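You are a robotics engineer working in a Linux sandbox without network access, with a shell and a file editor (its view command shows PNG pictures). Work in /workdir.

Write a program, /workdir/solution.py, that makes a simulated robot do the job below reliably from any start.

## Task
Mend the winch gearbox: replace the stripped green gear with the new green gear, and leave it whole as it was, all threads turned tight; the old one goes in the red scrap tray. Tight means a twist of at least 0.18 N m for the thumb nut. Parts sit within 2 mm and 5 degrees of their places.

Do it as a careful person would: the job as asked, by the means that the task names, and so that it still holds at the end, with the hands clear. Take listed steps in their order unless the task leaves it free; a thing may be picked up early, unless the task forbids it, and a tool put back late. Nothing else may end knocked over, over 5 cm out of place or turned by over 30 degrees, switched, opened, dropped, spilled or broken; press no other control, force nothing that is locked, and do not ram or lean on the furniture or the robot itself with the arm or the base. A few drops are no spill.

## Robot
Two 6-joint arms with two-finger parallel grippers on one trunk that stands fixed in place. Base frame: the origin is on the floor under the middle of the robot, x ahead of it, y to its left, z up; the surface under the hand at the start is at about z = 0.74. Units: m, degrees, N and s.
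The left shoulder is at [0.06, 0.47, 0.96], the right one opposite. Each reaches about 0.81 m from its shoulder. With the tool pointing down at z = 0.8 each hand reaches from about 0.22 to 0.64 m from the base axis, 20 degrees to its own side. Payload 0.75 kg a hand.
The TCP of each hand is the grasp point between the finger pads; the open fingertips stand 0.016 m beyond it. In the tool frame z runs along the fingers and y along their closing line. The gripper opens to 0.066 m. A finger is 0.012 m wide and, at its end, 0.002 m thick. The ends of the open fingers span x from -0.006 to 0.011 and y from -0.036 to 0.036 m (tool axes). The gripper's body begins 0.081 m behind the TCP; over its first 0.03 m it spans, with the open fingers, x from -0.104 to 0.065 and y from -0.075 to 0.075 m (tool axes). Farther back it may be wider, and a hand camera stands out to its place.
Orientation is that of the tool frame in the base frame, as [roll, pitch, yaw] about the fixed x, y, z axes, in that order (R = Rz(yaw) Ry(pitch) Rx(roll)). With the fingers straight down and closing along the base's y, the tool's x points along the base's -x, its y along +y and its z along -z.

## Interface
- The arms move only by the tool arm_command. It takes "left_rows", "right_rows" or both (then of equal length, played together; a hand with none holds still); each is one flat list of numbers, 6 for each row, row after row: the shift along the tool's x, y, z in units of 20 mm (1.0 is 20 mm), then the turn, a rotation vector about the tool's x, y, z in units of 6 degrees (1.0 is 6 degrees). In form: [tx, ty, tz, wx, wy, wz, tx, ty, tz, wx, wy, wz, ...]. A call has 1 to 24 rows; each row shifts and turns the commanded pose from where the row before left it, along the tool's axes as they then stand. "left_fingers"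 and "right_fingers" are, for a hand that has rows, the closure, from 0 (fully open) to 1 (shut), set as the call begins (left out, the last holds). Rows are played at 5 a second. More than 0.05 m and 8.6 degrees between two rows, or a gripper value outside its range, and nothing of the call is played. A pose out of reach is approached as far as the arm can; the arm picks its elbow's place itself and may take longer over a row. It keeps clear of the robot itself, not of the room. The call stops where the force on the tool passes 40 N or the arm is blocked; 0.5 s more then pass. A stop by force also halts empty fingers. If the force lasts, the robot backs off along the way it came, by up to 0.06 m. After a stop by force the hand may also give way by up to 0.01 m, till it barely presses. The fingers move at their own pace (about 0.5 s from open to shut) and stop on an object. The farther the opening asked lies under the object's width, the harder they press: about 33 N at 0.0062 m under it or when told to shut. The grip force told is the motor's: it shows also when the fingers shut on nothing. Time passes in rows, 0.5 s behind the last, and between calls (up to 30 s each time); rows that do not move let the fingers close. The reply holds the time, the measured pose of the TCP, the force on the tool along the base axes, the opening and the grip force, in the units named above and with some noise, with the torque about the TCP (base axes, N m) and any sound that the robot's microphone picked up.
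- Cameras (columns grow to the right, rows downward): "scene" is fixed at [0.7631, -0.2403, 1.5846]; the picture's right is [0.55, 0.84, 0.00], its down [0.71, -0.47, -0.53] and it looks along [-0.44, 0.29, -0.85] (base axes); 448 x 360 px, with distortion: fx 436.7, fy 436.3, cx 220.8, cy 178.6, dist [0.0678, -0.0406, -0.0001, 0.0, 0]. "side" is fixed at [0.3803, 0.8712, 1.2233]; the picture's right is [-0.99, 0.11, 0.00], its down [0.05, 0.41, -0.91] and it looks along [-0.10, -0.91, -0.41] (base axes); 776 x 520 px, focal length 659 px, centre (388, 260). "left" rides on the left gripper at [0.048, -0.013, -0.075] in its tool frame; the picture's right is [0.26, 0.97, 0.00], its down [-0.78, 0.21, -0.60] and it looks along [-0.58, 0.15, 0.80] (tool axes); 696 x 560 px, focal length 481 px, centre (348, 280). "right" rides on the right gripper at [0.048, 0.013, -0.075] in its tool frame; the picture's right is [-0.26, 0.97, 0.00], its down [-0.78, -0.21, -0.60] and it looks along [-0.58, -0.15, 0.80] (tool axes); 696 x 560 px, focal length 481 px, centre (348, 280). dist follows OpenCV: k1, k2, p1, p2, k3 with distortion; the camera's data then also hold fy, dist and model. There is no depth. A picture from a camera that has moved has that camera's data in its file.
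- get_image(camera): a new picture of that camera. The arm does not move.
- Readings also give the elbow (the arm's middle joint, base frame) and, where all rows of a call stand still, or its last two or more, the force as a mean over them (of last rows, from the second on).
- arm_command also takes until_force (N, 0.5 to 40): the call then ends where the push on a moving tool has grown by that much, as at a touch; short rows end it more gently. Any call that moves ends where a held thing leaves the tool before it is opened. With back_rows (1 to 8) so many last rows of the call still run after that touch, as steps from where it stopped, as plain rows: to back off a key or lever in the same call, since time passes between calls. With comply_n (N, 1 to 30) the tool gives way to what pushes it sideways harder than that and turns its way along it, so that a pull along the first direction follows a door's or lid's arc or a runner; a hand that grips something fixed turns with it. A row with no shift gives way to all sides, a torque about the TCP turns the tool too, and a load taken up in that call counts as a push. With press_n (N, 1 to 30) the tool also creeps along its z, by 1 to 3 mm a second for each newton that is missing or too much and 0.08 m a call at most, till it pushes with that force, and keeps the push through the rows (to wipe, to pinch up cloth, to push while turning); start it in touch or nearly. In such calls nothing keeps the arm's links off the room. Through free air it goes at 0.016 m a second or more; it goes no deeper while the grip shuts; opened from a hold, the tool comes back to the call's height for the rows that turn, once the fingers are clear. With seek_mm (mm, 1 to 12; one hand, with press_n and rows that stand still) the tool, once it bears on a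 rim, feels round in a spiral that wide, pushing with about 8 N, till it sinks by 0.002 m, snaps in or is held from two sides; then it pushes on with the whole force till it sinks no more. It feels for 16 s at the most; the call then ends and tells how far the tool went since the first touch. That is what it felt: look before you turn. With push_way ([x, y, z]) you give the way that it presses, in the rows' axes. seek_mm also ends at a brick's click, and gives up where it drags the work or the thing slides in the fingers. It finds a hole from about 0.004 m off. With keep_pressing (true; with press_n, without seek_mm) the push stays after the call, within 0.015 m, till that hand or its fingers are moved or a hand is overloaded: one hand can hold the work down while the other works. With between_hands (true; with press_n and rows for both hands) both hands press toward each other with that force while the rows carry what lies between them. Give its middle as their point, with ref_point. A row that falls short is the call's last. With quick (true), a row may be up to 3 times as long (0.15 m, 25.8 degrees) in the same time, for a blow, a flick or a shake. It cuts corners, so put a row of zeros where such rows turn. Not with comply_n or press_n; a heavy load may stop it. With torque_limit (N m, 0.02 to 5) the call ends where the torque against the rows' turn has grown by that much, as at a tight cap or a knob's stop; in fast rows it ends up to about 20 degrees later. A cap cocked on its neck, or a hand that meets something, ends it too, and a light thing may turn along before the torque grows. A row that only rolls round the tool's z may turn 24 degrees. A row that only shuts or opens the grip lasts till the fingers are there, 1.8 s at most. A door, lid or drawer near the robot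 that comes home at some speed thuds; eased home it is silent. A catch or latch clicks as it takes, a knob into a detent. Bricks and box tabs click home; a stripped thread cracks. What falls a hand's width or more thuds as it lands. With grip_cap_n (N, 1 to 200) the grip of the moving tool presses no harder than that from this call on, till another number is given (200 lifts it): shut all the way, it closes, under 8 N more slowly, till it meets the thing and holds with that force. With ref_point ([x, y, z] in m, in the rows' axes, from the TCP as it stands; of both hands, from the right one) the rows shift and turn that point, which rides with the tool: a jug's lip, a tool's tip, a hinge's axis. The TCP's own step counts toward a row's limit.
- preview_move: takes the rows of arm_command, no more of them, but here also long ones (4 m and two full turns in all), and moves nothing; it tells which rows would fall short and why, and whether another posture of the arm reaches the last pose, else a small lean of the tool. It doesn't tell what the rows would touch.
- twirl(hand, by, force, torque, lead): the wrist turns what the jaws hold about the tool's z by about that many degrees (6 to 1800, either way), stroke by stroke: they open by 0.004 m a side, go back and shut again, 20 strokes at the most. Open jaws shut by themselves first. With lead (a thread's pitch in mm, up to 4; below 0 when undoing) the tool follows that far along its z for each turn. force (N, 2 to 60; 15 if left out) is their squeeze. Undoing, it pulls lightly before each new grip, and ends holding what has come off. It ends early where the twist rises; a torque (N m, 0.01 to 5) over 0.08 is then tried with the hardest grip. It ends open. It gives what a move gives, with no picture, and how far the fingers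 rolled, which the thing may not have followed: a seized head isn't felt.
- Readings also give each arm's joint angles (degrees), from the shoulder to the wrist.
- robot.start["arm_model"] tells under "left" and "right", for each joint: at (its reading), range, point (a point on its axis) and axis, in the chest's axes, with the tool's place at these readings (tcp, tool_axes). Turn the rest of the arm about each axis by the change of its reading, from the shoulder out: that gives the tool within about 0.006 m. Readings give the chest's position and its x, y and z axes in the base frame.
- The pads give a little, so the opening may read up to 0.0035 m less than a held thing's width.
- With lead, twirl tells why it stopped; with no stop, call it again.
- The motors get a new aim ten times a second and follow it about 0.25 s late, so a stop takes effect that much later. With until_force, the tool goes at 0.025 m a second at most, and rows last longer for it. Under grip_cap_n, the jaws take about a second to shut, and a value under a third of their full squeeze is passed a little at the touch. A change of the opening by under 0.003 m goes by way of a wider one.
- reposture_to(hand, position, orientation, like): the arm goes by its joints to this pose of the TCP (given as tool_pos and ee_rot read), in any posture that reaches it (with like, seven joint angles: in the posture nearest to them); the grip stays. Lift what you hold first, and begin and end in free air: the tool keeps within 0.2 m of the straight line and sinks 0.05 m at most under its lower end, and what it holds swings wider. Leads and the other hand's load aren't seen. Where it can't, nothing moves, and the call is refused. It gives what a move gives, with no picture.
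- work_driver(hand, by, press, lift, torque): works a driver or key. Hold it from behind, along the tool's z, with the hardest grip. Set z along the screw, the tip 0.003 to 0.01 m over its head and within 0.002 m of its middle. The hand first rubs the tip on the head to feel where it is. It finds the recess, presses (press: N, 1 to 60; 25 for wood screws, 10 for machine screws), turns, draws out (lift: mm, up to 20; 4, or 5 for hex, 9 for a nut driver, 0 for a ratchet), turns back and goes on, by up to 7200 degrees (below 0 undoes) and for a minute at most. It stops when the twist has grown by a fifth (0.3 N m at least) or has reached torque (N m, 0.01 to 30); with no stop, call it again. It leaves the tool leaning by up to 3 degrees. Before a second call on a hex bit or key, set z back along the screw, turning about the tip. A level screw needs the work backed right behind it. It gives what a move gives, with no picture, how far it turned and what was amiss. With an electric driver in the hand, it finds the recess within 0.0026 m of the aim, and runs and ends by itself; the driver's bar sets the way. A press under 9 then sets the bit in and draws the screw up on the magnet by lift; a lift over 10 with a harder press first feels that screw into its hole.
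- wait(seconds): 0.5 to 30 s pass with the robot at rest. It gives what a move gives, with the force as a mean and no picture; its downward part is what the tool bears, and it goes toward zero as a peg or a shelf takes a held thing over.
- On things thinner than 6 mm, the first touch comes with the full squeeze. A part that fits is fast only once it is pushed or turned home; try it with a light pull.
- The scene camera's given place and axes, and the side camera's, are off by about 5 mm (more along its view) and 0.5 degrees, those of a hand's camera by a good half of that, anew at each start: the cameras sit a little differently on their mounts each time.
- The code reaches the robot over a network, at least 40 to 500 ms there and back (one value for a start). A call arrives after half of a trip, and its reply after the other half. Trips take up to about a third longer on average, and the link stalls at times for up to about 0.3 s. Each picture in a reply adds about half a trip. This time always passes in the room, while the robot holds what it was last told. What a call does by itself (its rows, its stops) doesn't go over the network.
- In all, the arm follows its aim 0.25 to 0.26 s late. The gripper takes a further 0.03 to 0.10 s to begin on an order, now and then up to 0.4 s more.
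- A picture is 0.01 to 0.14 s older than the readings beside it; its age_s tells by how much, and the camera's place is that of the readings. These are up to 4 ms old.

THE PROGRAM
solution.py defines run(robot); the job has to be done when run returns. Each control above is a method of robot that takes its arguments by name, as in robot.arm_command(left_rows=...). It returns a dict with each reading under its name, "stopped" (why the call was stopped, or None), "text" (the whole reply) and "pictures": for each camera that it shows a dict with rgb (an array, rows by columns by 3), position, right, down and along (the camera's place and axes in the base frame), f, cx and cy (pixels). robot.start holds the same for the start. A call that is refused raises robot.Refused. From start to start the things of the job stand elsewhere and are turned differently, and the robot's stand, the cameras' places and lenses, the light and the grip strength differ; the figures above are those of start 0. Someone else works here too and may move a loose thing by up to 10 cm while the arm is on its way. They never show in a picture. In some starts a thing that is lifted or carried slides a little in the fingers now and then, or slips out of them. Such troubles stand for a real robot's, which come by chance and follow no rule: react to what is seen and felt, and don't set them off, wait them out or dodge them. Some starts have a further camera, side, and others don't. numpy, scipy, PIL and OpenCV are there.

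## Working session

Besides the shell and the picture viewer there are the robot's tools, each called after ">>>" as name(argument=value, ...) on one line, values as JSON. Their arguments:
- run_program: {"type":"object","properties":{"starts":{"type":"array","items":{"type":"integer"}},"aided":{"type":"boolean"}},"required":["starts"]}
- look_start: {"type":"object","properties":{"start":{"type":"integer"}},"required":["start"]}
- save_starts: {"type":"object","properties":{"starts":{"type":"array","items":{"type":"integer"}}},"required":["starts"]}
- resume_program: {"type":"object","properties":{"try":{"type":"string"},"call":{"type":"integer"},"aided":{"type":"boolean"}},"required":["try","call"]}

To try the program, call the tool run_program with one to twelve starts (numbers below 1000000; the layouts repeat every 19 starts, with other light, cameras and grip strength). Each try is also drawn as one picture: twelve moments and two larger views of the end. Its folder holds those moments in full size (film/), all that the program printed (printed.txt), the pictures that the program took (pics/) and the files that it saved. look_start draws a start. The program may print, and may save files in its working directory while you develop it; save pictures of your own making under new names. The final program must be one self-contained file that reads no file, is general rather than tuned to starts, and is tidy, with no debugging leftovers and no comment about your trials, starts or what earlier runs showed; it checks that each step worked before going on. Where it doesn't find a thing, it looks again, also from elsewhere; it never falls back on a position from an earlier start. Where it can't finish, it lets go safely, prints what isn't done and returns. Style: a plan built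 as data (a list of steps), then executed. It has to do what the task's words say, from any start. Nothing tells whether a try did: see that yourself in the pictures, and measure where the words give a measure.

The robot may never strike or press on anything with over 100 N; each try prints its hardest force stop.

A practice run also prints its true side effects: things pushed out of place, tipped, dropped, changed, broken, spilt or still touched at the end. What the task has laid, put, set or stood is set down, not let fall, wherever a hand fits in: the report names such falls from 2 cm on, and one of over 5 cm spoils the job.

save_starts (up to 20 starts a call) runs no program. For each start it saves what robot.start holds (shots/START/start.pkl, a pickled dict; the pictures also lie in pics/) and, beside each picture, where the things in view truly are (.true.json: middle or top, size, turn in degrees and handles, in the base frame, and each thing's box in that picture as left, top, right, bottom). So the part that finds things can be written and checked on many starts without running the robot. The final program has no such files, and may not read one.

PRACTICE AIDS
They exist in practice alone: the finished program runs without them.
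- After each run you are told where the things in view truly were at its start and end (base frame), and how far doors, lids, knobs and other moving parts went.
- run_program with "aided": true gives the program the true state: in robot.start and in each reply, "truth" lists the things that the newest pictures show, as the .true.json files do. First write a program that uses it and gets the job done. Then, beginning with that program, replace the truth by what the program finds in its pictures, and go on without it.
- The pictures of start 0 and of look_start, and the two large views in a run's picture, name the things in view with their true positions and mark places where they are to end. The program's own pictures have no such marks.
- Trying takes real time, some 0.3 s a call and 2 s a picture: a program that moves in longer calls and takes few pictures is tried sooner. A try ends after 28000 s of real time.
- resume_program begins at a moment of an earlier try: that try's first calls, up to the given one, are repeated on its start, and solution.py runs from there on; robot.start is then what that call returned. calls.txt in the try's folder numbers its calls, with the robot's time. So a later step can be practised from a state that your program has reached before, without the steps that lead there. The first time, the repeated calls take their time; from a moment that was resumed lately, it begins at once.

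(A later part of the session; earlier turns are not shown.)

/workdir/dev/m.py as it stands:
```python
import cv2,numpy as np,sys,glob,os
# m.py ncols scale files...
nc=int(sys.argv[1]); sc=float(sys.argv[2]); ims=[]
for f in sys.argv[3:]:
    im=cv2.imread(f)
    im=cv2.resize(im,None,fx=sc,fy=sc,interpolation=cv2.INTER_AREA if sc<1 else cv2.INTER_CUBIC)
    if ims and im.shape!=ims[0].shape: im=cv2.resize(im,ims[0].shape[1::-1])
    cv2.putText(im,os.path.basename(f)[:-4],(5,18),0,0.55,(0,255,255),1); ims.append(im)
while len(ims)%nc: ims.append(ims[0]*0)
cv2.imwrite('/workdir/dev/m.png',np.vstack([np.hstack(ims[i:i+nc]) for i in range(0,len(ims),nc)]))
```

```bash
cd /workdir && cat src/30_vision.py
```

```text
# ---------------------------------------------------------------- pictures

class View:
    """A picture with its camera's pose; free marks the pixels that the fingers do not cover."""
    HUES = {"red": (-22, 9), "orange": (10, 36), "green": (85, 168), "blue": (205, 245)}

    def __init__(self, picture):
        self.rgb = np.ascontiguousarray(picture["rgb"])
        self.height, self.width = self.rgb.shape[:2]
        self.focal = np.array([picture["f"], picture.get("fy", picture["f"])])
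        self.middle = np.array([picture["cx"], picture["cy"]]) - 0.5
        self.dist = np.asarray(picture.get("dist", np.zeros(5)), float)
        axes = Rotation.from_matrix(np.c_[picture["right"], picture["down"], picture["along"]]).as_matrix()
        self.pose = frame(axes, 1000 * np.asarray(picture["position"]))
        self.smooth = cv2.GaussianBlur(self.rgb.astype(np.float32), (0, 0), 0.9)
        mix = np.array([[1 / 3, 1 / 3, 1 / 3], [1.2, -1.2, 0], [-0.5, -0.5, 1]], np.float32)
        self.tones = cv2.transform(np.log(self.smooth + 18), mix)
        self.slopes = [cv2.Sobel(self.tones, -1, 1 - k, k) / 8 for k in (0, 1)]
        self.free = np.ones((self.height, self.width), np.uint8)
        self.field = None

    def pixels(self, points):
        """Pixels of points that are given in the camera's frame."""
        flat = points[..., :2] / np.maximum(points[..., 2:], 1.0)
        if self.dist.any():
            square = np.minimum((flat ** 2).sum(-1, keepdims=True), 1.0)
            flat = flat * (1 + square * (self.dist[0] + square * (self.dist[1] + square * self.dist[4])))
        return flat * self.focal + self.middle

    def on_plane(self, pixel, height):
        """The point at that height which the pixel shows."""
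        way = self.pose[:3, :3] @ np.r_[(pixel - self.middle) / self.focal, 1]
        return self.pose[:3, 3] + way * (height - self.pose[2, 3]) / min(way[2], -0.05)

    def shows(self, pixels):
        cells = np.round(pixels).astype(int)
        inside = ((cells > 3) & (cells < (self.width - 4, self.height - 4))).all(-1)
        inside[inside] = self.free[cells[inside][:, 1], cells[inside][:, 0]] > 0
        return inside

    def cover(self, points):
        """Marks the hull of these points of the camera's frame as not free."""
        hull = cv2.convexHull(np.clip(self.pixels(points), -4000, 4000).astype(np.int32))
        cv2.fillConvexPoly(self.free, hull, 0)

    def mask_fingers(self, tool_in_camera, opening, margin=4):
        for side in (-1, 1):
            tip, root = finger_corners(side, opening)
            self.cover(apply(tool_in_camera, np.vstack([tip, root, root + 0.45 * (root - tip)])))
            knuckle = [(x, side * (opening / 2 + y), z) for x, z in ((-24, -35), (26, -37), (-24, -62), (29, -62))
                       for y in (-3, 45)]
            self.cover(apply(tool_in_camera, knuckle))
        self.free = cv2.erode(self.free, np.ones((2 * margin + 1,) * 2, np.uint8))

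    def colour(self, name):
        """The pixels of that colour."""
        hue, saturation, value = cv2.split(cv2.cvtColor(self.smooth / 255, cv2.COLOR_RGB2HSV))
        low, high = self.HUES[name]
        least = 0.28 if name == "green" else 0.45
        return ((hue - low) % 360 < high - low) & (saturation > least) & (value > 0.09) & (self.free > 0)

    def from_above(self, image, xs, ys, height):
        """The image laid out on a level grid (rows along x), and which cells the picture shows."""
        grid = np.stack(np.broadcast_arrays(xs[:, None], ys[None], height), -1)
        points = apply(inv(self.pose), grid)
        pixels = self.pixels(points)
        seen = self.shows(pixels) & (points[..., 2] > 20)
        return cv2.remap(image.astype(np.float32), pixels.astype(np.float32), None, cv2.INTER_LINEAR), seen

    def edge_strength(self, pixels, normals):
        """The slope across the wanted direction at rows of pixels, and how much it is an edge of that direction."""
        along_x, along_y = (cv2.remap(s, pixels.astype(np.float32), None, cv2.INTER_LINEAR) for s in self.slopes)
        a, b = normals[:, None, None, 0], normals[:, None, None, 1]
        across = np.linalg.norm(along_x * a + along_y * b, axis=2)
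        aside = np.linalg.norm(along_x * b - along_y * a, axis=2)
        return across, across ** 2 / (across ** 2 + 3 * aside ** 2 + 1e-9) * across / (across + 0.03)

    def find_edges(self, pixels, normals, reach):
        """How far along each normal the likeliest edge lies, and how clear it is."""
        step = 0.5 if reach < 2.4 else 1.0
        offsets = np.arange(-max(3, int(2.5 * reach)), max(3, int(2.5 * reach)) + 0.01, step)
        slope, clear = self.edge_strength(pixels[:, None] + offsets[:, None] * normals[:, None], normals)
        clear[:, [0, -1]] = 0
        clear[:, 1:-1] *= (slope[:, 1:-1] >= slope[:, :-2]) & (slope[:, 1:-1] > slope[:, 2:])
        best = np.clip((clear * np.exp(-0.5 * (offsets / reach) ** 2)).argmax(1), 1, len(offsets) - 2)
        row = np.arange(len(pixels))
        before, at, after = slope[row, best - 1], slope[row, best], slope[row, best + 1]
        fine = np.clip(0.5 * (before - after) / np.minimum(before - 2 * at + after, -1e-9), -1, 1)
        return offsets[best] + step * fine, clear[row, best]

    def best_shift(self, pixels, normals, reach):
        """The shift of at most reach pixels that lays these edges best on the picture's, and its score."""
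        if self.field is None:
            small = cv2.GaussianBlur(self.tones, (0, 0), 1.4)[::2, ::2]
            gx, gy = (cv2.Sobel(small, -1, 1 - k, k) / 8 for k in (0, 1))
            xx, yy, xy = (gx * gx).sum(2), (gy * gy).sum(2), (gx * gy).sum(2)
            self.field = np.dstack([xx - yy, 2 * xy]) * (self.free[::2, ::2] / (xx + yy + 0.035 ** 2))[..., None]
        cells, half = np.round(pixels / 2).astype(int), int(reach / 2) + 1
        low, high = cells.min(0) - 2, cells.max(0) + 3
        stencil = np.zeros((high[1] - low[1], high[0] - low[0], 2), np.float32)
        np.add.at(stencil, (cells[:, 1] - low[1], cells[:, 0] - low[0]),
                  np.c_[normals[:, 0] ** 2 - normals[:, 1] ** 2, 2 * normals[:, 0] * normals[:, 1]])
        move = np.array([[1.0, 0, half - low[0]], [0, 1.0, half - low[1]]])
        window = cv2.warpAffine(self.field.astype(np.float32), move, tuple(int(n) for n in high - low + 2 * half))
        match = cv2.matchTemplate(window, cv2.GaussianBlur(stencil, (0, 0), 0.8), cv2.TM_CCORR) / len(pixels)
        _, score, _, corner = cv2.minMaxLoc(match)
        return 2.0 * (np.array(corner) - half), score


class Fit:
    """Lays the edges of parts on a picture by one rigid motion.

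    group and others are lists of (part, pose in the camera's frame); the others only hide things.
    doubt is the covariance of the motion about pivot, in the camera's frame.
    """

    def __init__(self, view, group, others, pivot, doubt):
        self.view, self.group, self.others, self.pivot, self.doubt = view, group, others, pivot, doubt
        self.motion, self.score, self.count, self.information = np.eye(4), 0.0, 0, np.zeros((6, 6))

    def hidden(self, points, motion, skip=None):
        hit = np.zeros(len(points), bool)
        for part, pose in [(part, motion @ pose) for part, pose in self.group] + self.others:
            back = inv(pose)
            local = apply(back, points)
            for solid in part.solids:
                if solid is not skip:
                    hit |= solid.hides(local, back[:3, 3])
        return hit

    def in_view(self, rows, pose, motion, skip=None):
        """Points, tangents and weights of these edge rows, and which of them can be seen."""
        points = apply(pose, rows[:, :3])
        seen = (rows[:, 9] > 0) & (points[:, 2] > 20) & self.view.shows(self.view.pixels(points))
        lifted = points[seen] + 0.25 * rows[seen, 3:6] @ pose[:3, :3].T - 0.1 * unit(points[seen])
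        seen[seen] = ~self.hidden(lifted, motion, skip)
        return np.c_[points, rows[:, 6:9] @ pose[:3, :3].T, rows[:, 9]], seen

    def samples(self, motion, teeth=True):
        found = []
        for part, pose in self.group:
            pose = motion @ pose
            rows = np.vstack([s.edges(inv(pose)[:3, 3]) for s in part.solids if teeth or not s.teeth])
            rows, seen = self.in_view(rows, pose, motion)
            found.append(rows[seen])
        return np.vstack(found)

    def project(self, samples, motion=np.eye(4)):
        points = apply(motion, samples[:, :3])
        pixels = self.view.pixels(points)
        along = unit(self.view.pixels(points + 0.1 * samples[:, 3:6] @ motion[:3, :3].T) - pixels)
        return points, pixels, np.c_[along[:, 1], -along[:, 0]]

    def sensitivity(self, points, directions):
        """Pixels moved along the directions for each unit of twist."""
        depth = points[:, 2:]
        shift = self.view.focal[0] * np.c_[directions, -(directions * points[:, :2] / depth).sum(1)] / depth
        return np.c_[shift, np.cross(points - self.pivot, shift)]

    def guesses(self, teeth):
        """The best few motions of a coarse search over the doubt."""
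        samples = self.samples(self.motion, teeth)
        if len(samples) < 15:
            return []
        root = np.linalg.cholesky(self.doubt)
        flow = np.stack([self.sensitivity(samples[:, :3], np.tile(way, (len(samples), 1))) @ root for way in np.eye(2)])
        mean = flow.mean(1)
        slide = np.linalg.pinv(mean)
        rest = (flow @ (np.eye(6) - slide @ mean)).reshape(-1, 6) / np.sqrt(len(samples))
        _, sizes, modes = np.linalg.svd(rest, full_matrices=False)
        steps = [min(int(2.2 * size / 3.5 + 0.4), most) for size, most in zip(sizes, (4, 3, 1))]
        reach = min(3 * np.linalg.norm(mean, 2) + 3, 130)
        found = []
        for place in itertools.product(*[np.linspace(-2, 2, 2 * n + 1) if n else [0] for n in steps]):
            six = np.array(place) @ modes[:3]
            _, pixels, normals = self.project(samples, twist(root @ six, self.pivot))
            shift, score = self.view.best_shift(pixels, normals, reach)
            six = six + slide @ shift
            found.append((score * np.exp(-0.01 * six @ six), twist(root @ six, self.pivot) @ self.motion))
        return [motion for _, motion in sorted(found, key=lambda item: -item[0])[:3]]

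    def refine(self, motion, reaches=(3, 2.2, 1.6, 1.3, 1, 1), teeth=True):
        """Gives the score, the motion, the number of edge points and their information matrix."""
        prior = np.linalg.inv(self.doubt)
        for turn, reach in enumerate(reaches):
            if turn % 3 == 0:
                samples, base = self.samples(motion, teeth), inv(motion)
                if len(samples) < 15:
                    return 0.0, motion, 0, np.zeros((6, 6))
            points, pixels, normals = self.project(samples, motion @ base)
            offsets, clear = self.view.find_edges(pixels, normals, 1.3 * reach)
            slopes, so_far, step = self.sensitivity(points, normals), untwist(motion, self.pivot), np.zeros(6)
            for _ in range(4):
                weights = clear ** 2 * samples[:, 6] / (1 + ((offsets - slopes @ step) / (0.8 * reach)) ** 2) ** 2
                information = (slopes.T * weights) @ slopes
                step = np.linalg.solve(information + prior, (slopes.T * weights) @ offsets - prior @ so_far)
            motion = twist(step, self.pivot) @ motion
        score = np.average(clear * np.exp(-0.5 * offsets ** 2), weights=samples[:, 6])
        return score, motion, len(samples), information

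    def turn_teeth(self, motion):
        """Sets the phase of each toothed solid of the group to what the picture shows."""
        for part, pose in self.group:
            pose = motion @ pose
            for solid in (solid for solid in part.solids if solid.teeth):
                phases, rows, trial = solid.phase + np.arange(-6, 6) * 30 / solid.teeth, [], copy.copy(solid)
                for phase in phases:
                    trial.set_phase(phase)
                    rows.append(trial.edges(inv(pose)[:3, 3])[:len(trial.points)])
                samples, seen = self.in_view(np.vstack(rows), pose, motion, solid)
                if seen.sum() < 14 * len(phases):
                    continue
                _, pixels, normals = self.project(samples[seen])
                offsets, clear = self.view.find_edges(pixels, normals, 1.5)
                scores = np.zeros(len(seen))
                scores[seen] = clear * np.exp(-0.5 * (offsets / 1.5) ** 2)
                scores = scores.reshape(len(phases), -1).sum(1) / (seen.reshape(len(phases), -1).sum(1) + 5)
                best = scores.argmax()
                before, at, after = scores[best - 1], scores[best], scores[(best + 1) % len(phases)]
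                solid.set_phase(phases[best] + 0.5 * (before - after) / min(before - 2 * at + after, -1e-9)
                                * 30 / solid.teeth)

    def run(self, search=True, teeth=True):
        """Fits the group; with teeth false, the coarse search does not rely on the gears' phases."""
        starts = [self.motion] + (self.guesses(teeth) if search else [])
        tried = [self.refine(motion, teeth=teeth) for motion in starts]
        prior = np.linalg.inv(self.doubt)
        sixes = [untwist(result[1], self.pivot) for result in tried]
        best = np.argmax([result[0] * np.exp(-0.004 * six @ prior @ six) for result, six in zip(tried, sixes)])
        self.turn_teeth(tried[best][1])
        self.score, self.motion, self.count, self.information = self.refine(tried[best][1], (2, 1.5, 1.2, 1, 1))
        return self


def fit_fingers(view, tool_in_camera, opening):
    """The twist of the tool in its own frame that lays the fingers' outlines on the picture, with its information."""
    rows = []
    for side in (-1, 1):
        tip, root = finger_corners(side, opening)
        for a, b, out, shares in ((tip[0], tip[1], UP, np.linspace(0.15, 0.85, 12)),
                                  (tip[0], root[0], -X, np.linspace(0.04, 0.75, 24)),
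                                  (tip[2], root[2], side * Y, np.linspace(0.04, 0.75, 24))):
            rows += [np.r_[a + share * (b - a), unit(b - a), out] for share in shares]
    rows, grey = np.array(rows), view.smooth.mean(2)
    prior, six = np.linalg.inv(spread(3.0, 0.3)), np.zeros(6)

    def pixels_at(motion, offset=0.0):
        return view.pixels(apply(tool_in_camera @ twist(motion, np.zeros(3)), rows[:, :3] + offset))

    for reach in (45, 32, 22, 14, 8, 5, 4):
        pixels = pixels_at(six)
        along = unit(pixels_at(six, 0.1 * rows[:, 3:6]) - pixels)
        normals = np.c_[along[:, 1], -along[:, 0]]
        normals *= np.sign(((pixels_at(six, 0.1 * rows[:, 6:]) - pixels) * normals).sum(1))[:, None]
        offsets = np.arange(-reach, reach + 0.1, 0.5)
        path = (pixels[:, None] + offsets[:, None] * normals[:, None]).astype(np.float32)
        level = cv2.remap(grey, path, None, cv2.INTER_LINEAR, borderMode=cv2.BORDER_REPLICATE)
        rise = 2 * np.gradient(level, axis=1)
        peaks = (rise >= np.roll(rise, 1, 1)) & (rise > np.roll(rise, -1, 1))
        merit = peaks * rise / (np.maximum.accumulate(level, 1) + 10) * np.exp(-0.5 * (offsets / reach) ** 2)
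        best, row = np.clip(merit.argmax(1), 1, len(offsets) - 2), np.arange(len(rows))
        before, at, after = rise[row, best - 1], rise[row, best], rise[row, best + 1]
        found = offsets[best] + np.clip(0.25 * (before - after) / np.minimum(before - 2 * at + after, -1e-9), -0.5, 0.5)
        slopes = np.array([((pixels_at(six + 1e-4 * way) - pixels) * normals).sum(1) / 1e-4 for way in np.eye(6)]).T
        step = np.zeros(6)
        for scale in (1.0, 0.5, 0.25, 0.2):
            weights = (at > 2.5) * view.shows(pixels) / (1 + ((found - slopes @ step) / (scale * reach)) ** 2) ** 2
            information = (slopes.T * weights) @ slopes / 4
            step = np.linalg.solve(information + prior, (slopes.T * weights) @ found / 4 - prior @ six)
        six = six + step
    return six, information, weights.mean()
```

```bash
cd /workdir && cat src/40_arm.py
```

```text
# ---------------------------------------------------------------- arms

TIPS = np.array([0.0, 0.0, 16.0])


class Arm:
    """One arm: its calibrated kinematics, and moves that allow for the joints' friction."""
    JOINTS = [0, 1, 3, 4, 5, 6]
    SOFT = np.array([0.36, 0.36, 0.41, 1.5, 0.8, 4.5]) * DEG      # give for each N m
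    REACH = 597.0                                                 # from shoulder to wrist, the elbow still bent
    # Calibration: joint offsets, base shift, sag of shoulder and elbow, twist of the camera's mount.
    PRIOR = np.r_[np.array([1.5, 1.0, 1.0, 3.0, 2.0, 3.0]) * DEG, 4, 4, 4, 0.6 * DEG, 0.6 * DEG,
                  3, 3, 3, np.full(3, 0.3 * DEG)]

    def __init__(self, robot, name, values):
        self.robot, self.name, self.values = robot, name, values
        start = robot.start
        model = start["arm_model"][name]
        chest = np.round(1000 * np.asarray(start["chest position"]))
        self.home = np.array(model["at"])[self.JOINTS] * DEG
        self.limits = np.array(model["range"])[self.JOINTS] * DEG
        self.points = 1000 * np.array(model["point"])[self.JOINTS] + chest
        self.axes = unit(np.array(model["axis"])[self.JOINTS])
        self.home_tool = frame(Rotation.from_matrix(np.array(model["tool_axes"]).T).as_matrix(),
                               1000 * np.array(model["tcp"]) + chest)
        self.shoulder = self.points[1]
        self.side = np.sign(self.shoulder[1])
        self.spin = np.sign(self.axes[5] @ self.home_tool[:3, 2])
        self.mount = inv(self.home_tool) @ View(start["pictures"][name]).pose
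        self.nudge = np.zeros(3)
        self.holding = None
        # How far a joint's command must lead it before it moves backward and forward.
        self.band = np.array([[-0.15, -1.05, -0.25, -0.09, -0.14, -0.13], [0.15, 0.5, 0.28, 0.09, 0.1, 0.13]]) * DEG
        self.take(start)
        self.lead = self.felt_lead()

    # ---- kinematics

    def chain(self, angles):
        """The tool's pose for these angles, with a point on each joint's axis and that axis."""
        motion, points, axes = np.eye(4), [], []
        for point, axis, turn in zip(self.points, self.axes, angles - self.home):
            points.append(apply(motion, point))
            axes.append(motion[:3, :3] @ axis)
            motion = motion @ twist(np.r_[0, 0, 0, axis * turn], point)
        return motion @ self.home_tool, np.array(points), np.array(axes)

    def jacobian(self, angles, at=None):
        pose, points, axes = self.chain(angles)
        return np.vstack([np.cross(axes, (pose[:3, 3] if at is None else at) - points).T, axes.T])

    def loads(self, angles):
        """How far the whole arm's and the forearm's weight hang out, against their usual share."""
        upper, fore = np.sin(angles[1] + 0.2), np.sin(angles[1] + angles[2])
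        return np.array([0.6 * upper + 0.4 * fore, fore]) - (0.8, 1.0)

    def true_angles(self, angles):
        return angles + self.values[:6] + np.r_[0, self.values[9:11] * self.loads(angles), 0, 0, 0]

    def tool_at(self, angles):
        return shifted(self.chain(self.true_angles(angles))[0], self.values[6:9] + self.nudge)

    def tool(self):
        """Where the tool truly is."""
        return self.tool_at(self.angles)

    def slopes_at(self, angles, point):
        """The twist about a point for each radian of the joints."""
        return self.jacobian(self.true_angles(angles), point - self.values[6:9])

    def camera_in_tool(self):
        return twist(self.values[11:], np.zeros(3)) @ self.mount

    def camera(self):
        return self.tool() @ self.camera_in_tool()

    def camera_slopes(self, pivot):
        """The camera's twist about pivot for each unit of the calibration values."""
        tool, joints = self.tool(), self.slopes_at(self.angles, pivot)
        mount = lever(pivot - tool[:3, 3]) @ np.kron(np.eye(2), tool[:3, :3])
        return np.c_[joints, np.eye(6)[:, :3], joints[:, 1:3] * self.loads(self.angles), mount]

    def solve(self, pose, seed=None):
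        """The joint readings at which the tool truly has that pose, or None."""
        angles = (self.seed_for(pose) if seed is None else seed).copy()
        for _ in range(60):
            now = self.tool_at(angles)
            error = untwist(pose @ inv(now), now[:3, 3])
            if np.abs(error * (1, 1, 1, 200, 200, 200)).max() < 0.01:
                inside = (angles > self.limits[:, 0] + 2 * DEG).all() and (angles < self.limits[:, 1] - 2 * DEG).all()
                return angles if inside else None
            step = np.linalg.lstsq(self.jacobian(self.true_angles(angles)), error, rcond=None)[0]
            angles += step * min(1, 0.25 / np.abs(step).max())
            angles[2] = max(angles[2], 16 * DEG)
        return None

    def seed_for(self, pose):
        outward = self.outward(pose[:3, 3] - 200 * pose[:3, 2])
        roll = wrap(azimuth(np.cross(pose[:3, 1], UP)) - outward)
        return np.array([-self.side * outward, 25, 80, 0, 70, self.side * roll]) * DEG

    def stretch(self, pose):
        """The distance from the shoulder to the wrist with the tool at that pose."""
        return np.linalg.norm(pose[:3, 3] - 200 * pose[:3, 2] - self.shoulder - self.values[6:9])

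    def outward(self, point):
        return azimuth(point - self.shoulder)

    def distance(self, point):
        return np.linalg.norm((point - self.shoulder)[:2])

    # ---- readings and pictures

    def take(self, reply):
        """Reads a reply; the rounded joint angles are refined by the tool's pose."""
        read = {key[len(self.name) + 1:]: value for key, value in reply.items() if key.startswith(self.name + "_")}
        pose = frame(Rotation.from_euler("xyz", read["ee_rot"], degrees=True).as_matrix(),
                     1000 * np.array(read["tool_pos"]))
        angles = np.array(read["joint angles"])[self.JOINTS] * DEG
        now, weights = self.chain(angles)[0], 1 / np.repeat([0.1, 0.04 * DEG], 3)
        rows = np.vstack([self.jacobian(angles) * weights[:, None], np.eye(6) / (0.035 * DEG)])
        error = np.r_[untwist(pose @ inv(now), now[:3, 3]) * weights, np.zeros(6)]
        self.angles = angles + np.linalg.lstsq(rows, error, rcond=None)[0]
        self.opening, self.squeeze = 1000 * read["width"], read["finger_force"]
        self.force, self.torque = np.array(read["force"]), np.array(read["ft_torque"])
        self.stopped = reply.get("stopped")

    def felt_lead(self):
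        """How far each joint's command lies ahead of the joint, judged by the motors' torque."""
        _, points, axes = self.chain(self.angles)
        return -self.SOFT * (np.cross(axes, points[4] - points) @ self.force / 1000 + axes @ self.torque)

    def picture(self):
        """A new picture from this hand."""
        return self.place_view(View(self.robot.get_image(camera=self.name)["pictures"][self.name]))

    def place_view(self, view):
        """Gives the view the camera's calibrated pose and masks the fingers."""
        view.pose = self.camera()
        view.free[:] = 1
        view.mask_fingers(inv(self.camera_in_tool()), self.opening)
        return view

    # ---- moves

    def send(self, rows, command, opening=None, **options):
        """Plays rows that end at this joint command; tells whether all were played."""
        if opening is not None:
            options[self.name + "_fingers"] = float(np.clip(1 - opening / 66, 0, 1))
        for first in range(0, len(rows), 24):
            flat = [float(value) for row in rows[first:first + 24] for value in row / (20, 20, 20, *[6 * DEG] * 3)]
            self.take(self.robot.arm_command(**{self.name + "_rows": flat}, **options))
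            if self.stopped:
                self.lead = self.felt_lead()
                return False
        self.lead = command - self.angles
        self.lead += (self.felt_lead() - self.lead) * (0.05, 0.15, 0.1, 0.1, 0.1, 0.3)
        return True

    def play(self, commands, **options):
        """Sends joint commands as rows."""
        poses = [self.chain(command)[0] for command in [self.angles + self.lead] + commands]
        rows = []
        for a, b in zip(poses, poses[1:]):
            whole = untwist(inv(a) @ b, np.zeros(3))
            pieces = int(max(np.linalg.norm(whole[:3]) / 48, np.linalg.norm(whole[3:]) / DEG / 8.4)) + 1
            rows += [np.r_[rot(-whole[3:] * piece / pieces) @ whole[:3], whole[3:]] / pieces for piece in range(pieces)]
        return self.send(rows, commands[-1], **options)

    def follow(self, path, rest=0, push=None, **options):
        """Takes the joints through these angles, leading each by its friction; push is a force that the hand adds."""
        commands, lead, last = [], np.clip(self.lead, *self.band), self.angles
        extra = 0 if push is None else self.SOFT * (push @ self.jacobian(path[-1])[:3]) / 1000
        for angles in path:
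            step = angles - last
            way = np.sign(step) * (np.abs(step) > 0.012 * DEG)
            wanted = np.where(way, np.where(way > 0, self.band[1], self.band[0]), lead)
            if not commands and np.abs(wanted - self.lead).max() > 0.4 * DEG and push is None:
                commands.append(last + wanted)
            commands.append(angles + wanted + extra)
            lead, last = wanted, angles
        done = self.play(commands + commands[-1:] * rest, **options)
        if done and push is None and len(path) > 2:
            steady = np.flatnonzero((path[-1] - path[-3]) * way > 0.8 * DEG)
            sides = (way[steady] > 0).astype(int)
            self.band[sides, steady] += 0.25 * np.clip(self.lead[steady] - self.band[sides, steady], -0.4 * DEG, 0.4 * DEG)
        return done

    def path_to(self, poses, pace, swing=7.0):
        """Joint angles along straight lines through these poses, at up to pace mm and swing degrees a row."""
        path, angles, start = [], self.angles, self.tool()
        for pose in poses:
            end = self.solve(pose)
            if end is None:
                raise Trouble(f"the {self.name} hand cannot reach {np.round(pose[:3, 3])}")
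            whole = untwist(pose @ inv(start), start[:3, 3])
            turn = max(np.linalg.norm(whole[3:]), abs(end[5] - angles[5])) / DEG
            rows = int(1.25 * max(np.linalg.norm(whole[:3]) / pace, turn / swing)) + 1
            shares = np.arange(1, rows + 1) / rows
            for share in 0.5 * shares + 0.25 * (1 - np.cos(np.pi * shares)):
                blend = angles + share * (end - angles)
                solved = self.solve(frame(self.tool_at(blend)[:3, :3], start[:3, 3] + share * whole[:3]), blend)
                path.append(blend if solved is None else solved)
            angles, start = end, pose
        return path

    def go(self, *poses, pace=None, rest=1, **options):
        """Moves through free air."""
        if not self.follow(self.path_to(poses, pace or (22 if self.holding else 36)), rest, **options):
            raise Trouble(f"the {self.name} hand was stopped: {self.stopped}")

    def miss(self, pose, point=TIPS):
        """How far a point of the tool is from where that pose would have it."""
        return apply(pose, point) - apply(self.tool(), point)

    def aim(self, pose, point=TIPS, within=0.8, height=1.5, tries=4):
        """Corrects what a move left over: sideways by the wrist, whose friction is small."""
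        for _ in range(tries):
            miss = self.miss(pose, point)
            if np.linalg.norm(miss[:2]) < within and abs(miss[2]) < height:
                return
            slopes = self.slopes_at(self.angles, apply(self.tool(), point))[:3]
            joints = [3, 4] if abs(miss[2]) < height else [2, 3, 4]
            step = np.zeros(6)
            step[joints] = np.linalg.lstsq(slopes[:, joints], miss, rcond=None)[0]
            tilted = (self.tool_at(self.angles + step) @ inv(pose))[2, 2] < np.cos(1.2 * DEG)
            self.follow([self.solve(pose, self.angles) if tilted else self.angles + step], rest=1)

    def roll(self, by, speed=23.5, rest=0, **options):
        """Rolls the hand about its own axis; seen from above, more than 0 is clockwise."""
        count, axis = int(abs(by) / speed) + 1, np.eye(6)[5]
        rows = [axis * by * DEG / count] * count + [np.zeros(6)] * rest
        return self.send(rows, self.angles + self.lead + axis * self.spin * by * DEG, **options)

    def fingers(self, opening, **options):
        """Sets the opening and waits for the fingers."""
        self.send([np.zeros(6)], self.angles + self.lead, opening, **options)
```

```bash
cd /workdir && cat src/50_bench.py
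```

```text
# ---------------------------------------------------------------- the bench: what is where

class Bench:
    """Knows where the arms and the parts are, and looks to keep that up to date.

    One Kalman filter holds both arms' calibration and the place (x, y, yaw) of the gearbox, which stands loose.
    """
    CARRY = TABLE + 112.0             # height of the lowest point of the hand and its load on the way
    SCATTER = spread(0.3, 0.14)       # what the calibration leaves unexplained

    def __init__(self, robot):
        self.robot = robot
        self.state = np.zeros(37)
        self.covariance = np.diag(np.r_[Arm.PRIOR, Arm.PRIOR, 0, 0, 0] ** 2)
        self.slots = {"left": slice(0, 17), "right": slice(17, 34)}
        self.arms = [Arm(robot, name, self.state[slot]) for name, slot in self.slots.items()]
        self.parts = make_parts()

    @property
    def box(self):
        return upright((*self.state[34:36], TABLE), self.state[36] / DEG)

    def doubt_box(self, shift, turn):
        self.covariance[34:, 34:] += np.diag([shift, shift, turn * DEG]) ** 2

    def update(self, mismatch, noise):
        """Iterated Kalman update; mismatch() gives measured minus expected, and its slopes by the state."""
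        before = self.state.copy()
        for _ in range(3):
            error, slopes = mismatch()
            gain = self.covariance @ slopes.T @ np.linalg.inv(slopes @ self.covariance @ slopes.T + noise)
            self.state[:] = before + gain @ (error + slopes @ (self.state - before))
        kept = np.eye(37) - gain @ slopes
        self.covariance = kept @ self.covariance @ kept.T + gain @ noise @ gain.T

    def learn_mount(self, arm, view):
        """Finds how the camera sits on the gripper from the fingers' outlines."""
        six, information, share = fit_fingers(view, inv(arm.mount), arm.opening)
        if share > 0.45:
            noise = np.linalg.inv(information + np.diag([0.01] * 3 + [100] * 3)) + spread(0.15, 0.05)
            self.update(lambda: (-six - arm.values[11:], np.eye(37)[self.slots[arm.name]][11:]), 3 * noise)

    def seat(self, part):
        return self.box @ frame(at=part.seat)

    def pose_of(self, part):
        if part.hand:
            return part.hand.tool() @ part.in_hand
        return self.seat(part) if part.mounted else part.pose

    def in_camera(self, view, parts):
        return [(part, inv(view.pose) @ self.pose_of(part)) for part in parts if self.pose_of(part) is not None]

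    def sight_slopes(self, arm, pivot):
        """The camera's twist against the gearbox for each unit of the state."""
        slopes = np.zeros((6, 37))
        slopes[:, self.slots[arm.name]] = arm.camera_slopes(pivot)
        slopes[:, 34:] = -lever(pivot - self.box[:3, 3])[:, [0, 1, 5]]
        return slopes

    def sight(self, arm, view, without=()):
        """Fits the gearbox in a hand's picture and updates the filter; tells whether it was seen well."""
        fixed = [part for part in self.parts.values() if part.mounted and not part.hand and part not in without]
        others = [part for part in self.parts.values() if part.hand is arm or part in without]
        along = np.clip(apply(inv(self.box), arm.tool()[:3, 3])[0], -100, 100)
        pivot, axes = apply(self.box, (along, 0, 80)), np.kron(np.eye(2), view.pose[:3, :3])
        slopes = self.sight_slopes(arm, pivot)
        doubt = axes.T @ (slopes @ self.covariance @ slopes.T + 4 * self.SCATTER) @ axes
        fit = Fit(view, self.in_camera(view, fixed), self.in_camera(view, others), apply(inv(view.pose), pivot), doubt)
        fit.run()
        note("sight", view, fit, untwist(view.pose @ inv(fit.motion) @ inv(view.pose), pivot))
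        if fit.score < 0.36 or fit.count < 120:
            return False
        seen = inv(self.box) @ view.pose @ inv(fit.motion)
        noise = np.linalg.inv(axes @ fit.information @ axes.T / 4 + 1e-6 * np.eye(6)) + self.SCATTER

        def mismatch():
            return untwist(self.box @ seen @ inv(arm.camera()), pivot), self.sight_slopes(arm, pivot)

        arm.nudge = np.zeros(3)
        self.update(mismatch, noise)
        arm.nudge = (self.SCATTER @ np.linalg.solve(noise, mismatch()[0]))[:3]
        arm.place_view(view)
        return True

    def measure(self, view, part, guess, shift, turn, teeth=True):
        """Fits one part near a guess of its pose; gives the pose and the fit."""
        pose = inv(view.pose) @ guess
        others = self.in_camera(view, [other for other in self.parts.values() if other is not part])
        pivot = apply(pose, UP * part.height / 2)
        fit = Fit(view, [(part, pose)], others, pivot, spread(shift, turn, pose[:3, :3])).run(teeth=teeth)
        found = view.pose @ fit.motion @ pose
        note("measure " + part.name, view, fit, untwist(found @ inv(guess), apply(guess, UP * part.height / 2)))
        return found, fit

    # ---- getting about

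    def park(self, arm):
        spot = arm.shoulder + (220, -arm.side * 110, 60)
        if np.linalg.norm(arm.tool()[:3, 3] - spot) > 30:
            self.travel(arm, frame(hand_down(0), spot), alone=False)

    def lowest(self, arm, pose):
        points = [apply(pose, TIPS)]
        if arm.holding:
            points += [apply(pose @ arm.holding.in_hand, solid.corners()) for solid in arm.holding.solids]
        return np.vstack(points)[:, 2].min()

    def travel(self, arm, pose, alone=True, **options):
        """Takes the hand to a pose: up, across and down."""
        if alone:
            for other in self.arms:
                if other is not arm:
                    self.park(other)
        now = arm.tool()
        way = []
        if np.linalg.norm((pose - now)[:2, 3]) > 12:
            way = [shifted(end, UP * (self.CARRY - self.lowest(arm, end))) for end in (now, pose)
                   if self.lowest(arm, end) < self.CARRY - 3]
        arm.go(*way, pose, **options)

    def within_reach(self, arm, at, facing, lean=0.0):
        """A pose with the fingers down at that point, leaning outward no more than it must."""
        axis = np.cross(heading(arm.outward(at)), UP)
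        for extra in range(0, 46, 2):
            pose = frame(rot(axis * extra * DEG) @ hand_down(facing, lean), at)
            if arm.stretch(pose) < arm.REACH - 8:
                return pose
        raise Trouble(f"{np.round(at)} is out of the {arm.name} hand's reach")

    def lookout(self, arm, point, distance, turn=0.0, lean=0.0):
        """A pose from which the camera sees that point just beyond the fingertips."""
        facing = arm.outward(point) + turn
        way = hand_down(facing, lean) @ unit(np.array([-0.54, 0.14 * arm.side, 0.83]))
        at = point - distance * way - hand_down(facing, lean) @ arm.mount[:3, 3]
        return self.within_reach(arm, at, facing, lean)

    def get_to_know(self, arm):
        """Calibrates an arm by looking at the gearbox from several sides."""
        for along, distance, turn, lean in ((0, 230, 0, 0), (-50, 190, 60, 12), (50, 190, -60, 12), (0, 170, 0, 0)):
            self.travel(arm, self.lookout(arm, apply(self.box, (along, 0, 70)), distance, turn, lean))
            view = arm.picture()
            self.learn_mount(arm, view)
            self.sight(arm, arm.place_view(view))
```

```bash
cd /workdir && cat dev/build.sh dev/debug.py dev/common.py dev/x3.py dev/lib.py; ls runs/011_start0 | head -80
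```

```text
#!/bin/bash
# [R=run,call] build.sh experiment.py
cd /workdir; cat src/[1-9]*.py dev/debug.py "$@" > solution.py
if [ -n "$R" ]; then echo "_REPLAY = ('${R%,*}', ${R#*,})" >> solution.py; fi
python3 -m py_compile solution.py && rm -rf __pycache__

import pickle as _pickle
_log = open("log.txt", "w")
_count = [0]
_events = []
np.set_printoptions(precision=2, suppress=True, linewidth=200)


def say(*words):
    print(*words, file=_log, flush=True)


def note(what, view=None, fit=None, six=None):
    _count[0] += 1
    name = "n%03d_%s" % (_count[0], what.replace(" ", "_"))
    if fit is not None:
        say(name, "score %.2f n %d" % (fit.score, fit.count), six[:3], six[3:] / DEG)
        im = (255 * (view.rgb[..., ::-1] / 255.) ** 0.75).astype(np.uint8)
        for p in view.pixels(fit.samples(fit.motion)[:, :3]):
            cv2.circle(im, tuple(np.round(p * 8).astype(int)), 5, (255, 0, 255), -1, cv2.LINE_AA, 3)
        cv2.imwrite(name + ".jpg", im)


_REPLAY = None


class _Spy:
    def __init__(self, robot):
        self._robot, self.start, self.Refused, self._n, self._old = robot, robot.start, getattr(robot, "Refused", Exception), 0, []
        if _REPLAY:
            self._old = _pickle.load(open("/workdir/runs/%s/events.pkl" % _REPLAY[0], "rb"))[:_REPLAY[1] + 1]
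            self.start = self._old[0][2]
        _events.append(("start", {}, dict(self.start)))

    def __getattr__(self, name):
        def call(**arguments):
            self._n += 1
            if self._n < len(self._old):
                assert self._old[self._n][0] == name, ("replay differs", self._n, name)
                reply = dict(self._old[self._n][2])
                reply["pictures"] = {c: dict(p, rgb=cv2.imdecode(p["rgb"], 1)) for c, p in reply.get("pictures", {}).items()}
            else:
                reply = getattr(self._robot, name)(**arguments)
            self.last = reply
            keep = dict(reply)
            keep["pictures"] = {c: dict(p, rgb=cv2.imencode(".jpg", p["rgb"], [1, 97, cv2.IMWRITE_JPEG_SAMPLING_FACTOR, cv2.IMWRITE_JPEG_SAMPLING_FACTOR_444])[1]) for c, p in (reply.get("pictures") or {}).items()}
            if self._n < len(self._old):
                keep = self._old[self._n][2]
            else:
                reply = dict(reply, pictures={c: dict(p, rgb=cv2.imdecode(p["rgb"], 1)) for c, p in keep["pictures"].items()}) if _LOSSY else reply
            _events.append((name, arguments, keep))
            if reply.get("stopped") or name not in ("arm_command", "get_image"):
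                extra = [l for l in reply.get("text", "").split("\n") if not l.startswith(("left", "right", "chest"))]
                say("  call", self._n, name, {k: v for k, v in arguments.items() if not k.endswith("rows")}, "->", reply.get("stopped"), extra)
            return reply
        return call


_LOSSY = True


def _save():
    _pickle.dump(_events, open("events.pkl", "wb"))


def _truth(robot):
    return [(t["name"], np.round(1000 * np.array(t["centre"])), t.get("yaw"), t.get("tilt")) for t in robot.last.get("truth", []) if "centre" in t]

def run(robot):
    robot = _Spy(robot)
    try:
        go(robot)
    except Exception:
        import traceback; say(traceback.format_exc())
    _save()

def state(arm, tag):
    t = arm.tool()
    say(tag, "call", arm.robot._n, "tips", apply(t, TIPS), "ax", t[:2, 2] / DEG, "open %.1f sq %.1f" % (arm.opening, arm.squeeze), "F", arm.force, "T", arm.torque, "roll %.1f" % (arm.angles[5] / DEG), "lead", arm.lead / DEG)

def begin(robot):
    b = Bench(robot)
    c = {t["name"]: t for t in robot.start["truth"]}["gearbox case"]
    b.state[34:] = (1000 * c["centre"][0], 1000 * c["centre"][1], c["yaw"] * DEG)
    b.doubt_box(0.3, 0.3)
    for a in b.arms:
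        b.learn_mount(a, View(robot.start["pictures"][a.name]))
    return b

def tr(robot, *words):
    say("    truth", "; ".join("%s %d %d %d y%d t%d" % (n[:6], *c, y, t or 0) for n, c, y, t in _truth(robot) if any(w in n for w in words)))

def grasp_pose(b, arm, part, pose, facing):
    top = apply(pose, UP * part.height)
    return frame(hand_down(facing), top + UP * (16 - part.bite))

def lift(b, arm, part, by):
    part.in_hand = inv(arm.tool()) @ b.pose_of(part); part.hand = arm; arm.holding = part; part.mounted = False
    arm.go(shifted(arm.tool(), UP * by), pace=4); state(arm, "lifted")
    v = arm.picture(); b.doubt_box(1, 0.5); b.sight(arm, v)
    pose, fit = b.measure(v, part, b.pose_of(part), 1.5, 2.5)
    part.in_hand = inv(arm.tool()) @ pose
    say("in hand", part.in_hand[:3, 3], part.in_hand[:3, 2] / DEG); tr(b.robot, "nut", "case", "bar", "green", "drum")

def set_down(b, arm, part, at, facing):
    tool = frame(hand_down(facing), (0, 0, 0))
    want = levelled(tool @ part.in_hand); want[:3, 3] = (*at, TABLE)
    goal = want @ inv(part.in_hand)
    b.travel(arm, shifted(goal, UP * 15)); arm.go(shifted(goal, -UP * 1), pace=4); say("miss", arm.miss(goal)); state(arm, "down")
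    part.pose = levelled(b.pose_of(part)); part.pose[2, 3] = TABLE; part.hand = arm.holding = None
    arm.fingers(part.width + 14); arm.go(shifted(arm.tool(), UP * 30))
    v = arm.picture(); pose, fit = b.measure(v, part, part.pose, 1.5, 1.5); say("lies", pose[:3, 3], tilt(pose)); tr(b.robot, "nut", "case", "bar", "green", "drum")

def unscrew(b, arm, nut):
    def grasp(rise):
        pose = shifted(b.seat(nut), UP * rise)
        return grasp_pose(b, arm, nut, pose, arm.outward(pose[:3, 3]) - 155)
    b.travel(arm, shifted(grasp(0), UP * 30), opening=40)
    b.sight(arm, arm.picture())
    arm.go(grasp(0), pace=12)
    for k in range(7):
        arm.aim(grasp(1.07 * k), within=1.2, height=2); arm.fingers(0); arm.roll(-310); state(arm, "turned")
        if k < 6: arm.fingers(38); arm.roll(310)
    nut.mounted = False; nut.pose = shifted(b.seat(nut), UP * 6.5)
    lift(b, arm, nut, 20)

def pick(b, arm, part, facing, by):
    g = lambda: grasp_pose(b, arm, part, b.pose_of(part), facing)
    b.travel(arm, shifted(g(), UP * 45), opening=66); b.doubt_box(1, 0.5); b.sight(arm, arm.picture())
    arm.go(shifted(g(), UP * 20), opening=part.width + 14)
    arm.go(g(), pace=10); arm.aim(g()); say("miss", arm.miss(g())); arm.picture(); arm.fingers(0); state(arm, "shut")
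    lift(b, arm, part, by)

def views(b, arm):
    for along, distance, turn, lean in ((40, 150, 0, 0), (40, 140, -60, 25), (60, 140, -90, 30), (-20, 140, -50, 30)):
        b.travel(arm, b.lookout(arm, apply(b.box, (along, 0, 70)), distance, turn, lean), opening=66); b.sight(arm, arm.picture())

def go(robot):
    b = begin(robot); P = b.parts; L, R = b.arms; yaw = b.state[36] / DEG
    b.get_to_know(L); unscrew(b, L, P["motor-end nut"]); set_down(b, L, P["motor-end nut"], (370, 200), -40)
    b.get_to_know(R); unscrew(b, R, P["drum-end nut"]); set_down(b, R, P["drum-end nut"], (520, -90), 40)
    pick(b, L, P["bridge bar"], yaw, 25); set_down(b, L, P["bridge bar"], (370, 290), -90)
    views(b, R)
    pick(b, R, P["drum gear"], yaw + 180, 45); set_down(b, R, P["drum gear"], (420, -290), 10)
    pick(b, L, P["stripped gear"], yaw, 55)
    TAB = P["stripped gear"]; set_down(b, L, TAB, (520, 200), -40)
    views(b, R)
import glob,pickle,time,sys,json,os
def load(pat='[1-4]'):
    return ''.join(open(f).read() for f in sorted(glob.glob(f'/workdir/src/{pat}*.py')))
calls.txt
events.pkl
film
film.png
log.txt
n001_sight.jpg
n002_sight.jpg
n003_sight.jpg
n004_sight.jpg
n005_sight.jpg
n006_sight.jpg
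n007_measure_motor-end_nut.jpg
n008_measure_motor-end_nut.jpg
n009_sight.jpg
n010_sight.jpg
n011_sight.jpg
n012_sight.jpg
n013_sight.jpg
n014_sight.jpg
n015_measure_drum-end_nut.jpg
n016_measure_drum-end_nut.jpg
n017_sight.jpg
n018_sight.jpg
n019_measure_bridge_bar.jpg
n020_measure_bridge_bar.jpg
n021_sight.jpg
n022_sight.jpg
n023_sight.jpg
n024_sight.jpg
n025_sight.jpg
n026_sight.jpg
n027_measure_drum_gear.jpg
n028_measure_drum_gear.jpg
n029_sight.jpg
n030_sight.jpg
n031_measure_stripped_gear.jpg
n032_measure_stripped_gear.jpg
n033_sight.jpg
n034_sight.jpg
n035_sight.jpg
n036_sight.jpg
pics
printed.txt
solution.py
```

```bash
cd /workdir && cat runs/011_start0/log.txt | cut -c1-220 | tail -60; python3 dev/m.py 2 1.0 runs/011_start0/n02[1-4]*.jpg; ls runs/011_start0/pics | tail -30
```

```text
turned call 97 tips [398.12 -46.52 834.97] ax [-0.53 -0.76] open 26.7 sq 33.2 F [2.2 3.7 2.4] T [ 0.08 -0.19 -0.04] roll -152.0 lead [-0.09  0.16  0.27  0.15 -0.07 -0.41]
turned call 103 tips [398.88 -46.22 837.64] ax [-0.45 -0.7 ] open 26.4 sq 33.6 F [-3.  -4.4  0.9] T [-0.03 -0.06  0.07] roll -152.2 lead [ 0.02  0.31  0.1   0.13 -0.1  -0.34]
lifted call 104 tips [397.77 -47.52 854.  ] ax [-0.68 -0.94] open 26.4 sq 33.1 F [ 1.8  2.7 -5.8] T [ 0.11 -0.21 -0.03] roll -152.4 lead [ 0.02 -1.06 -0.78  0.09  0.48  0.03]
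n014_sight score 0.50 n 241 [0.45 1.1  0.22] [-0.06  0.24  0.07]
n015_measure_drum-end_nut score 0.35 n 59 [-0.69 -0.73  0.76] [ 0.22 -1.87  0.01]
in hand [-0.73 -0.05 20.39] [ -2.49  -0.22 -57.24]
    truth gearbo 436 46 786 y-112 t0; green  413 346 764 y-134 t16; blue d 415 -5 804 y-113 t0; bridge 436 45 822 y-112 t0; thumb  369 198 747 y95 t0; thumb  396 -48 856 y-110 t1; stripp 431 28 800 y-113 t0
miss [ 1.27 -1.54 -0.63]
down call 108 tips [517.99 -89.   744.99] ax [1.77 1.55] open 26.4 sq 32.9 F [-7.2 -5.9  6.4] T [-0.12  0.28 -0.05] roll 2.5 lead [-0.11  0.51  0.66 -0.34 -0.67 -0.02]
n016_measure_drum-end_nut score 0.52 n 90 [0.   0.04 0.23] [-0.26  0.23 -0.  ]
lies [518.69 -88.44 740.23] 0.3457751102729102
    truth gearbo 436 46 786 y-112 t0; green  413 346 764 y-134 t16; blue d 415 -5 804 y-113 t0; bridge 436 45 822 y-112 t0; thumb  369 198 747 y95 t0; thumb  518 -89 747 y84 t0; stripp 431 28 800 y-113 t0
n017_sight score 0.53 n 672 [ 0.93  0.43 -0.25] [ 0.06  0.31 -0.14]
miss [-1.37 -0.13 -0.47]
shut call 122 tips [437.33  45.58 819.94] ax [-0.26  0.08] open 19.2 sq 33.1 F [-11.7  11.8  -0.4] T [-0.17 -0.26  0.01] roll -64.4 lead [ 0.01  0.28  0.06  0.16 -0.19  0.02]
lifted call 123 tips [436.77  46.73 840.01] ax [-0.57  0.58] open 19.2 sq 32.7 F [ 1.4 -2.3 -7.5] T [-0.3  -0.19  0.03] roll -64.2 lead [-0.   -1.48 -0.28  0.13  0.08 -0.13]
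n018_sight score 0.50 n 202 [-0.02 -0.18  0.28] [ 0.2   0.12 -0.05]
n019_measure_bridge_bar score 0.69 n 96 [ 0.64 -0.41  0.52] [ 0.42  0.74 -0.12]
in hand [-0.84 -0.05 17.42] [ -0.13   0.57 -57.29]
    truth gearbo 436 46 786 y-113 t0; green  413 346 764 y-134 t16; blue d 415 -5 804 y-113 t0; bridge 436 46 842 y-112 t1; thumb  369 198 747 y95 t0; thumb  518 -89 747 y84 t0; stripp 431 28 800 y-113 t0
miss [-1.16  3.36 -8.04]
down call 126 tips [371.2  287.48 749.46] ax [ 1.06 -0.78] open 19.2 sq 33.0 F [-10.6   7.3  27.1] T [0.22 0.46 0.06] roll -59.7 lead [-0.03  2.18 -0.21 -0.53 -0.95  0.12]
  call 127 arm_command {'left_fingers': 0.48484848484848486} -> stopped in row 1 (left hand): the force on the tool passed its limit at 40 N (the readings are from after the stop); the commanded pose is now the measured 
n020_measure_bridge_bar score 0.68 n 155 [ 0.35 -0.96  9.34] [-1.73 -0.56 -0.32]
lies [371.56 285.54 749.34] 1.8135427219901812
    truth gearbo 436 46 786 y-113 t0; green  413 347 764 y-134 t15; blue d 415 -5 804 y-113 t0; bridge 370 286 755 y-90 t2; thumb  370 197 747 y95 t1; thumb  518 -89 747 y84 t0; stripp 431 28 800 y-113 t0
n021_sight score 0.44 n 1223 [-0.44 -0.67  0.35] [-0.12  0.05  0.1 ]
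n022_sight score 0.39 n 823 [ 0.48 -0.48 -0.14] [-0.13 -0.07 -0.06]
n023_sight score 0.37 n 894 [0.26 0.3  0.31] [ 0.19 -0.05  0.11]
n024_sight score 0.39 n 804 [-0.35 -0.41 -0.08] [ 0.09 -0.05  0.3 ]
n025_sight score 0.44 n 1087 [0.03 0.45 0.3 ] [-0.09  0.06  0.17]
miss [-0.2  -0.4   1.05]
shut call 146 tips [416.28  -4.11 804.46] ax [ 0.29 -0.13] open 27.0 sq 32.7 F [ 9.  13.1  5.5] T [-0.28  0.21 -0.01] roll -11.4 lead [ 0.04  0.45  0.06  0.19  0.19 -0.01]
lifted call 147 tips [415.09  -5.07 845.61] ax [-0.02 -0.56] open 27.0 sq 32.4 F [ 2.3  2.8 -6. ] T [ 0.13 -0.23 -0.01] roll -11.4 lead [ 0.   -1.16 -0.43  0.19  0.1  -0.06]
n026_sight score 0.56 n 112 [-0.51 -0.19  0.03] [ 0.1  -0.1  -0.36]
n027_measure_drum_gear score 0.52 n 175 [ 0.22  0.44 -0.5 ] [-0.23  0.41 -0.61]
in hand [ 0.04  0.48 28.95] [ -0.36  -0.62 -57.29]
    truth gearbo 436 46 786 y-113 t0; green  413 347 764 y-134 t15; blue d 414 -5 846 y-113 t0; bridge 370 286 755 y-90 t2; thumb  370 197 747 y95 t1; thumb  518 -89 747 y84 t0; stripp 431 28 800 y-113 t0
miss [ 3.05 -2.4   0.62]
down call 151 tips [ 416.97 -287.94  752.33] ax [-0.04  0.39] open 27.0 sq 32.7 F [-4.3 -2.2  4.9] T [-0.18  0.23 -0.06] roll 19.5 lead [ 0.24  0.75 -0.15 -1.44 -0.04  0.65]
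n028_measure_drum_gear score 0.47 n 287 [ 0.08 -0.15 -0.92] [ 0.13  1.55 -0.28]
lies [ 416.58 -287.51  739.08] 1.550499875184541
    truth gearbo 436 46 786 y-113 t0; green  413 347 764 y-134 t15; blue d 417 -288 752 y-170 t0; bridge 370 286 755 y-90 t2; thumb  370 197 747 y95 t1; thumb  518 -89 747 y84 t0; stripp 431 28 800 y-113 t0
n029_sight score 0.47 n 673 [ 0.75 -0.02  0.17] [ 0.33  0.38 -0.2 ]
miss [-0.92 -0.87  1.25]
shut call 165 tips [429.83  29.63 804.57] ax [-0.45  0.67] open 12.0 sq 32.8 F [-10.7  11.6  -0.3] T [-0.19 -0.25  0.  ] roll -62.7 lead [ 0.09 -0.07  0.38  0.31 -0.37  0.07]
lifted call 166 tips [429.49  30.77 852.46] ax [-0.8   1.32] open 12.0 sq 33.4 F [ 3.6 -3.8 -6.1] T [-0.18 -0.31 -0.02] roll -62.5 lead [ 0.08 -1.61 -0.05  0.2   0.02 -0.09]
n030_sight score 0.62 n 109 [-0.17 -0.14 -0.23] [ 0.03  0.31 -0.05]
n031_measure_stripped_gear score 0.39 n 159 [-0.   -0.41  0.05] [-1.4  -0.17 -0.18]
in hand [-2.    0.48 37.5 ] [  1.66  -1.37 -57.26]
    truth gearbo 436 46 786 y-113 t0; green  413 347 764 y-134 t15; blue d 417 -288 752 y-170 t0; bridge 370 286 755 y-90 t2; thumb  370 197 747 y95 t1; thumb  518 -89 747 y84 t0; stripp 431 29 849 y-112 t1
miss [0.29 0.16 0.42]
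down call 169 tips [518.68 200.75 761.13] ax [-2.35 -0.37] open 12.0 sq 33.2 F [-0.9  1.8  6.3] T [ 0.18  0.15 -0.03] roll -10.9 lead [ 0.29  0.71  0.32 -0.44 -0.23  0.47]
n032_measure_stripped_gear score 0.45 n 293 [ 0.24 -0.13 -2.62] [ 0.34  0.35 -0.05]
lies [519.78 199.66 737.38] 0.4854794902929067
    truth gearbo 436 46 786 y-113 t0; green  413 347 764 y-134 t15; blue d 417 -288 752 y-170 t0; bridge 370 286 755 y-90 t2; thumb  370 197 747 y95 t1; thumb  518 -89 747 y84 t0; stripp 519 203 757 y-40 t0
n033_sight score 0.44 n 877 [-0.59 -0.16  0.31] [-0.14 -0.03 -0.13]
n034_sight score 0.41 n 456 [-0.08 -0.34 -0.49] [0.17 0.07 0.3 ]
n035_sight score 0.41 n 509 [ 0.65 -0.21 -0.3 ] [ 0.23  0.28 -0.16]
n036_sight score 0.42 n 594 [-0.46 -0.7  -0.98] [0.19 0.49 0.26]
166_right.json
166_right.png
168_right.json
168_right.png
170_right.json
170_right.png
173_right.json
173_right.png
178_right.json
178_right.png
181_right.json
181_right.png
188_right.json
188_right.png
191_left.json
191_left.png
199_left.json
199_left.png
202_left.json
202_left.png
208_left.json
208_left.png
211_right.json
211_right.png
213_right.json
213_right.png
216_right.json
216_right.png
218_right.json
218_right.png
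```

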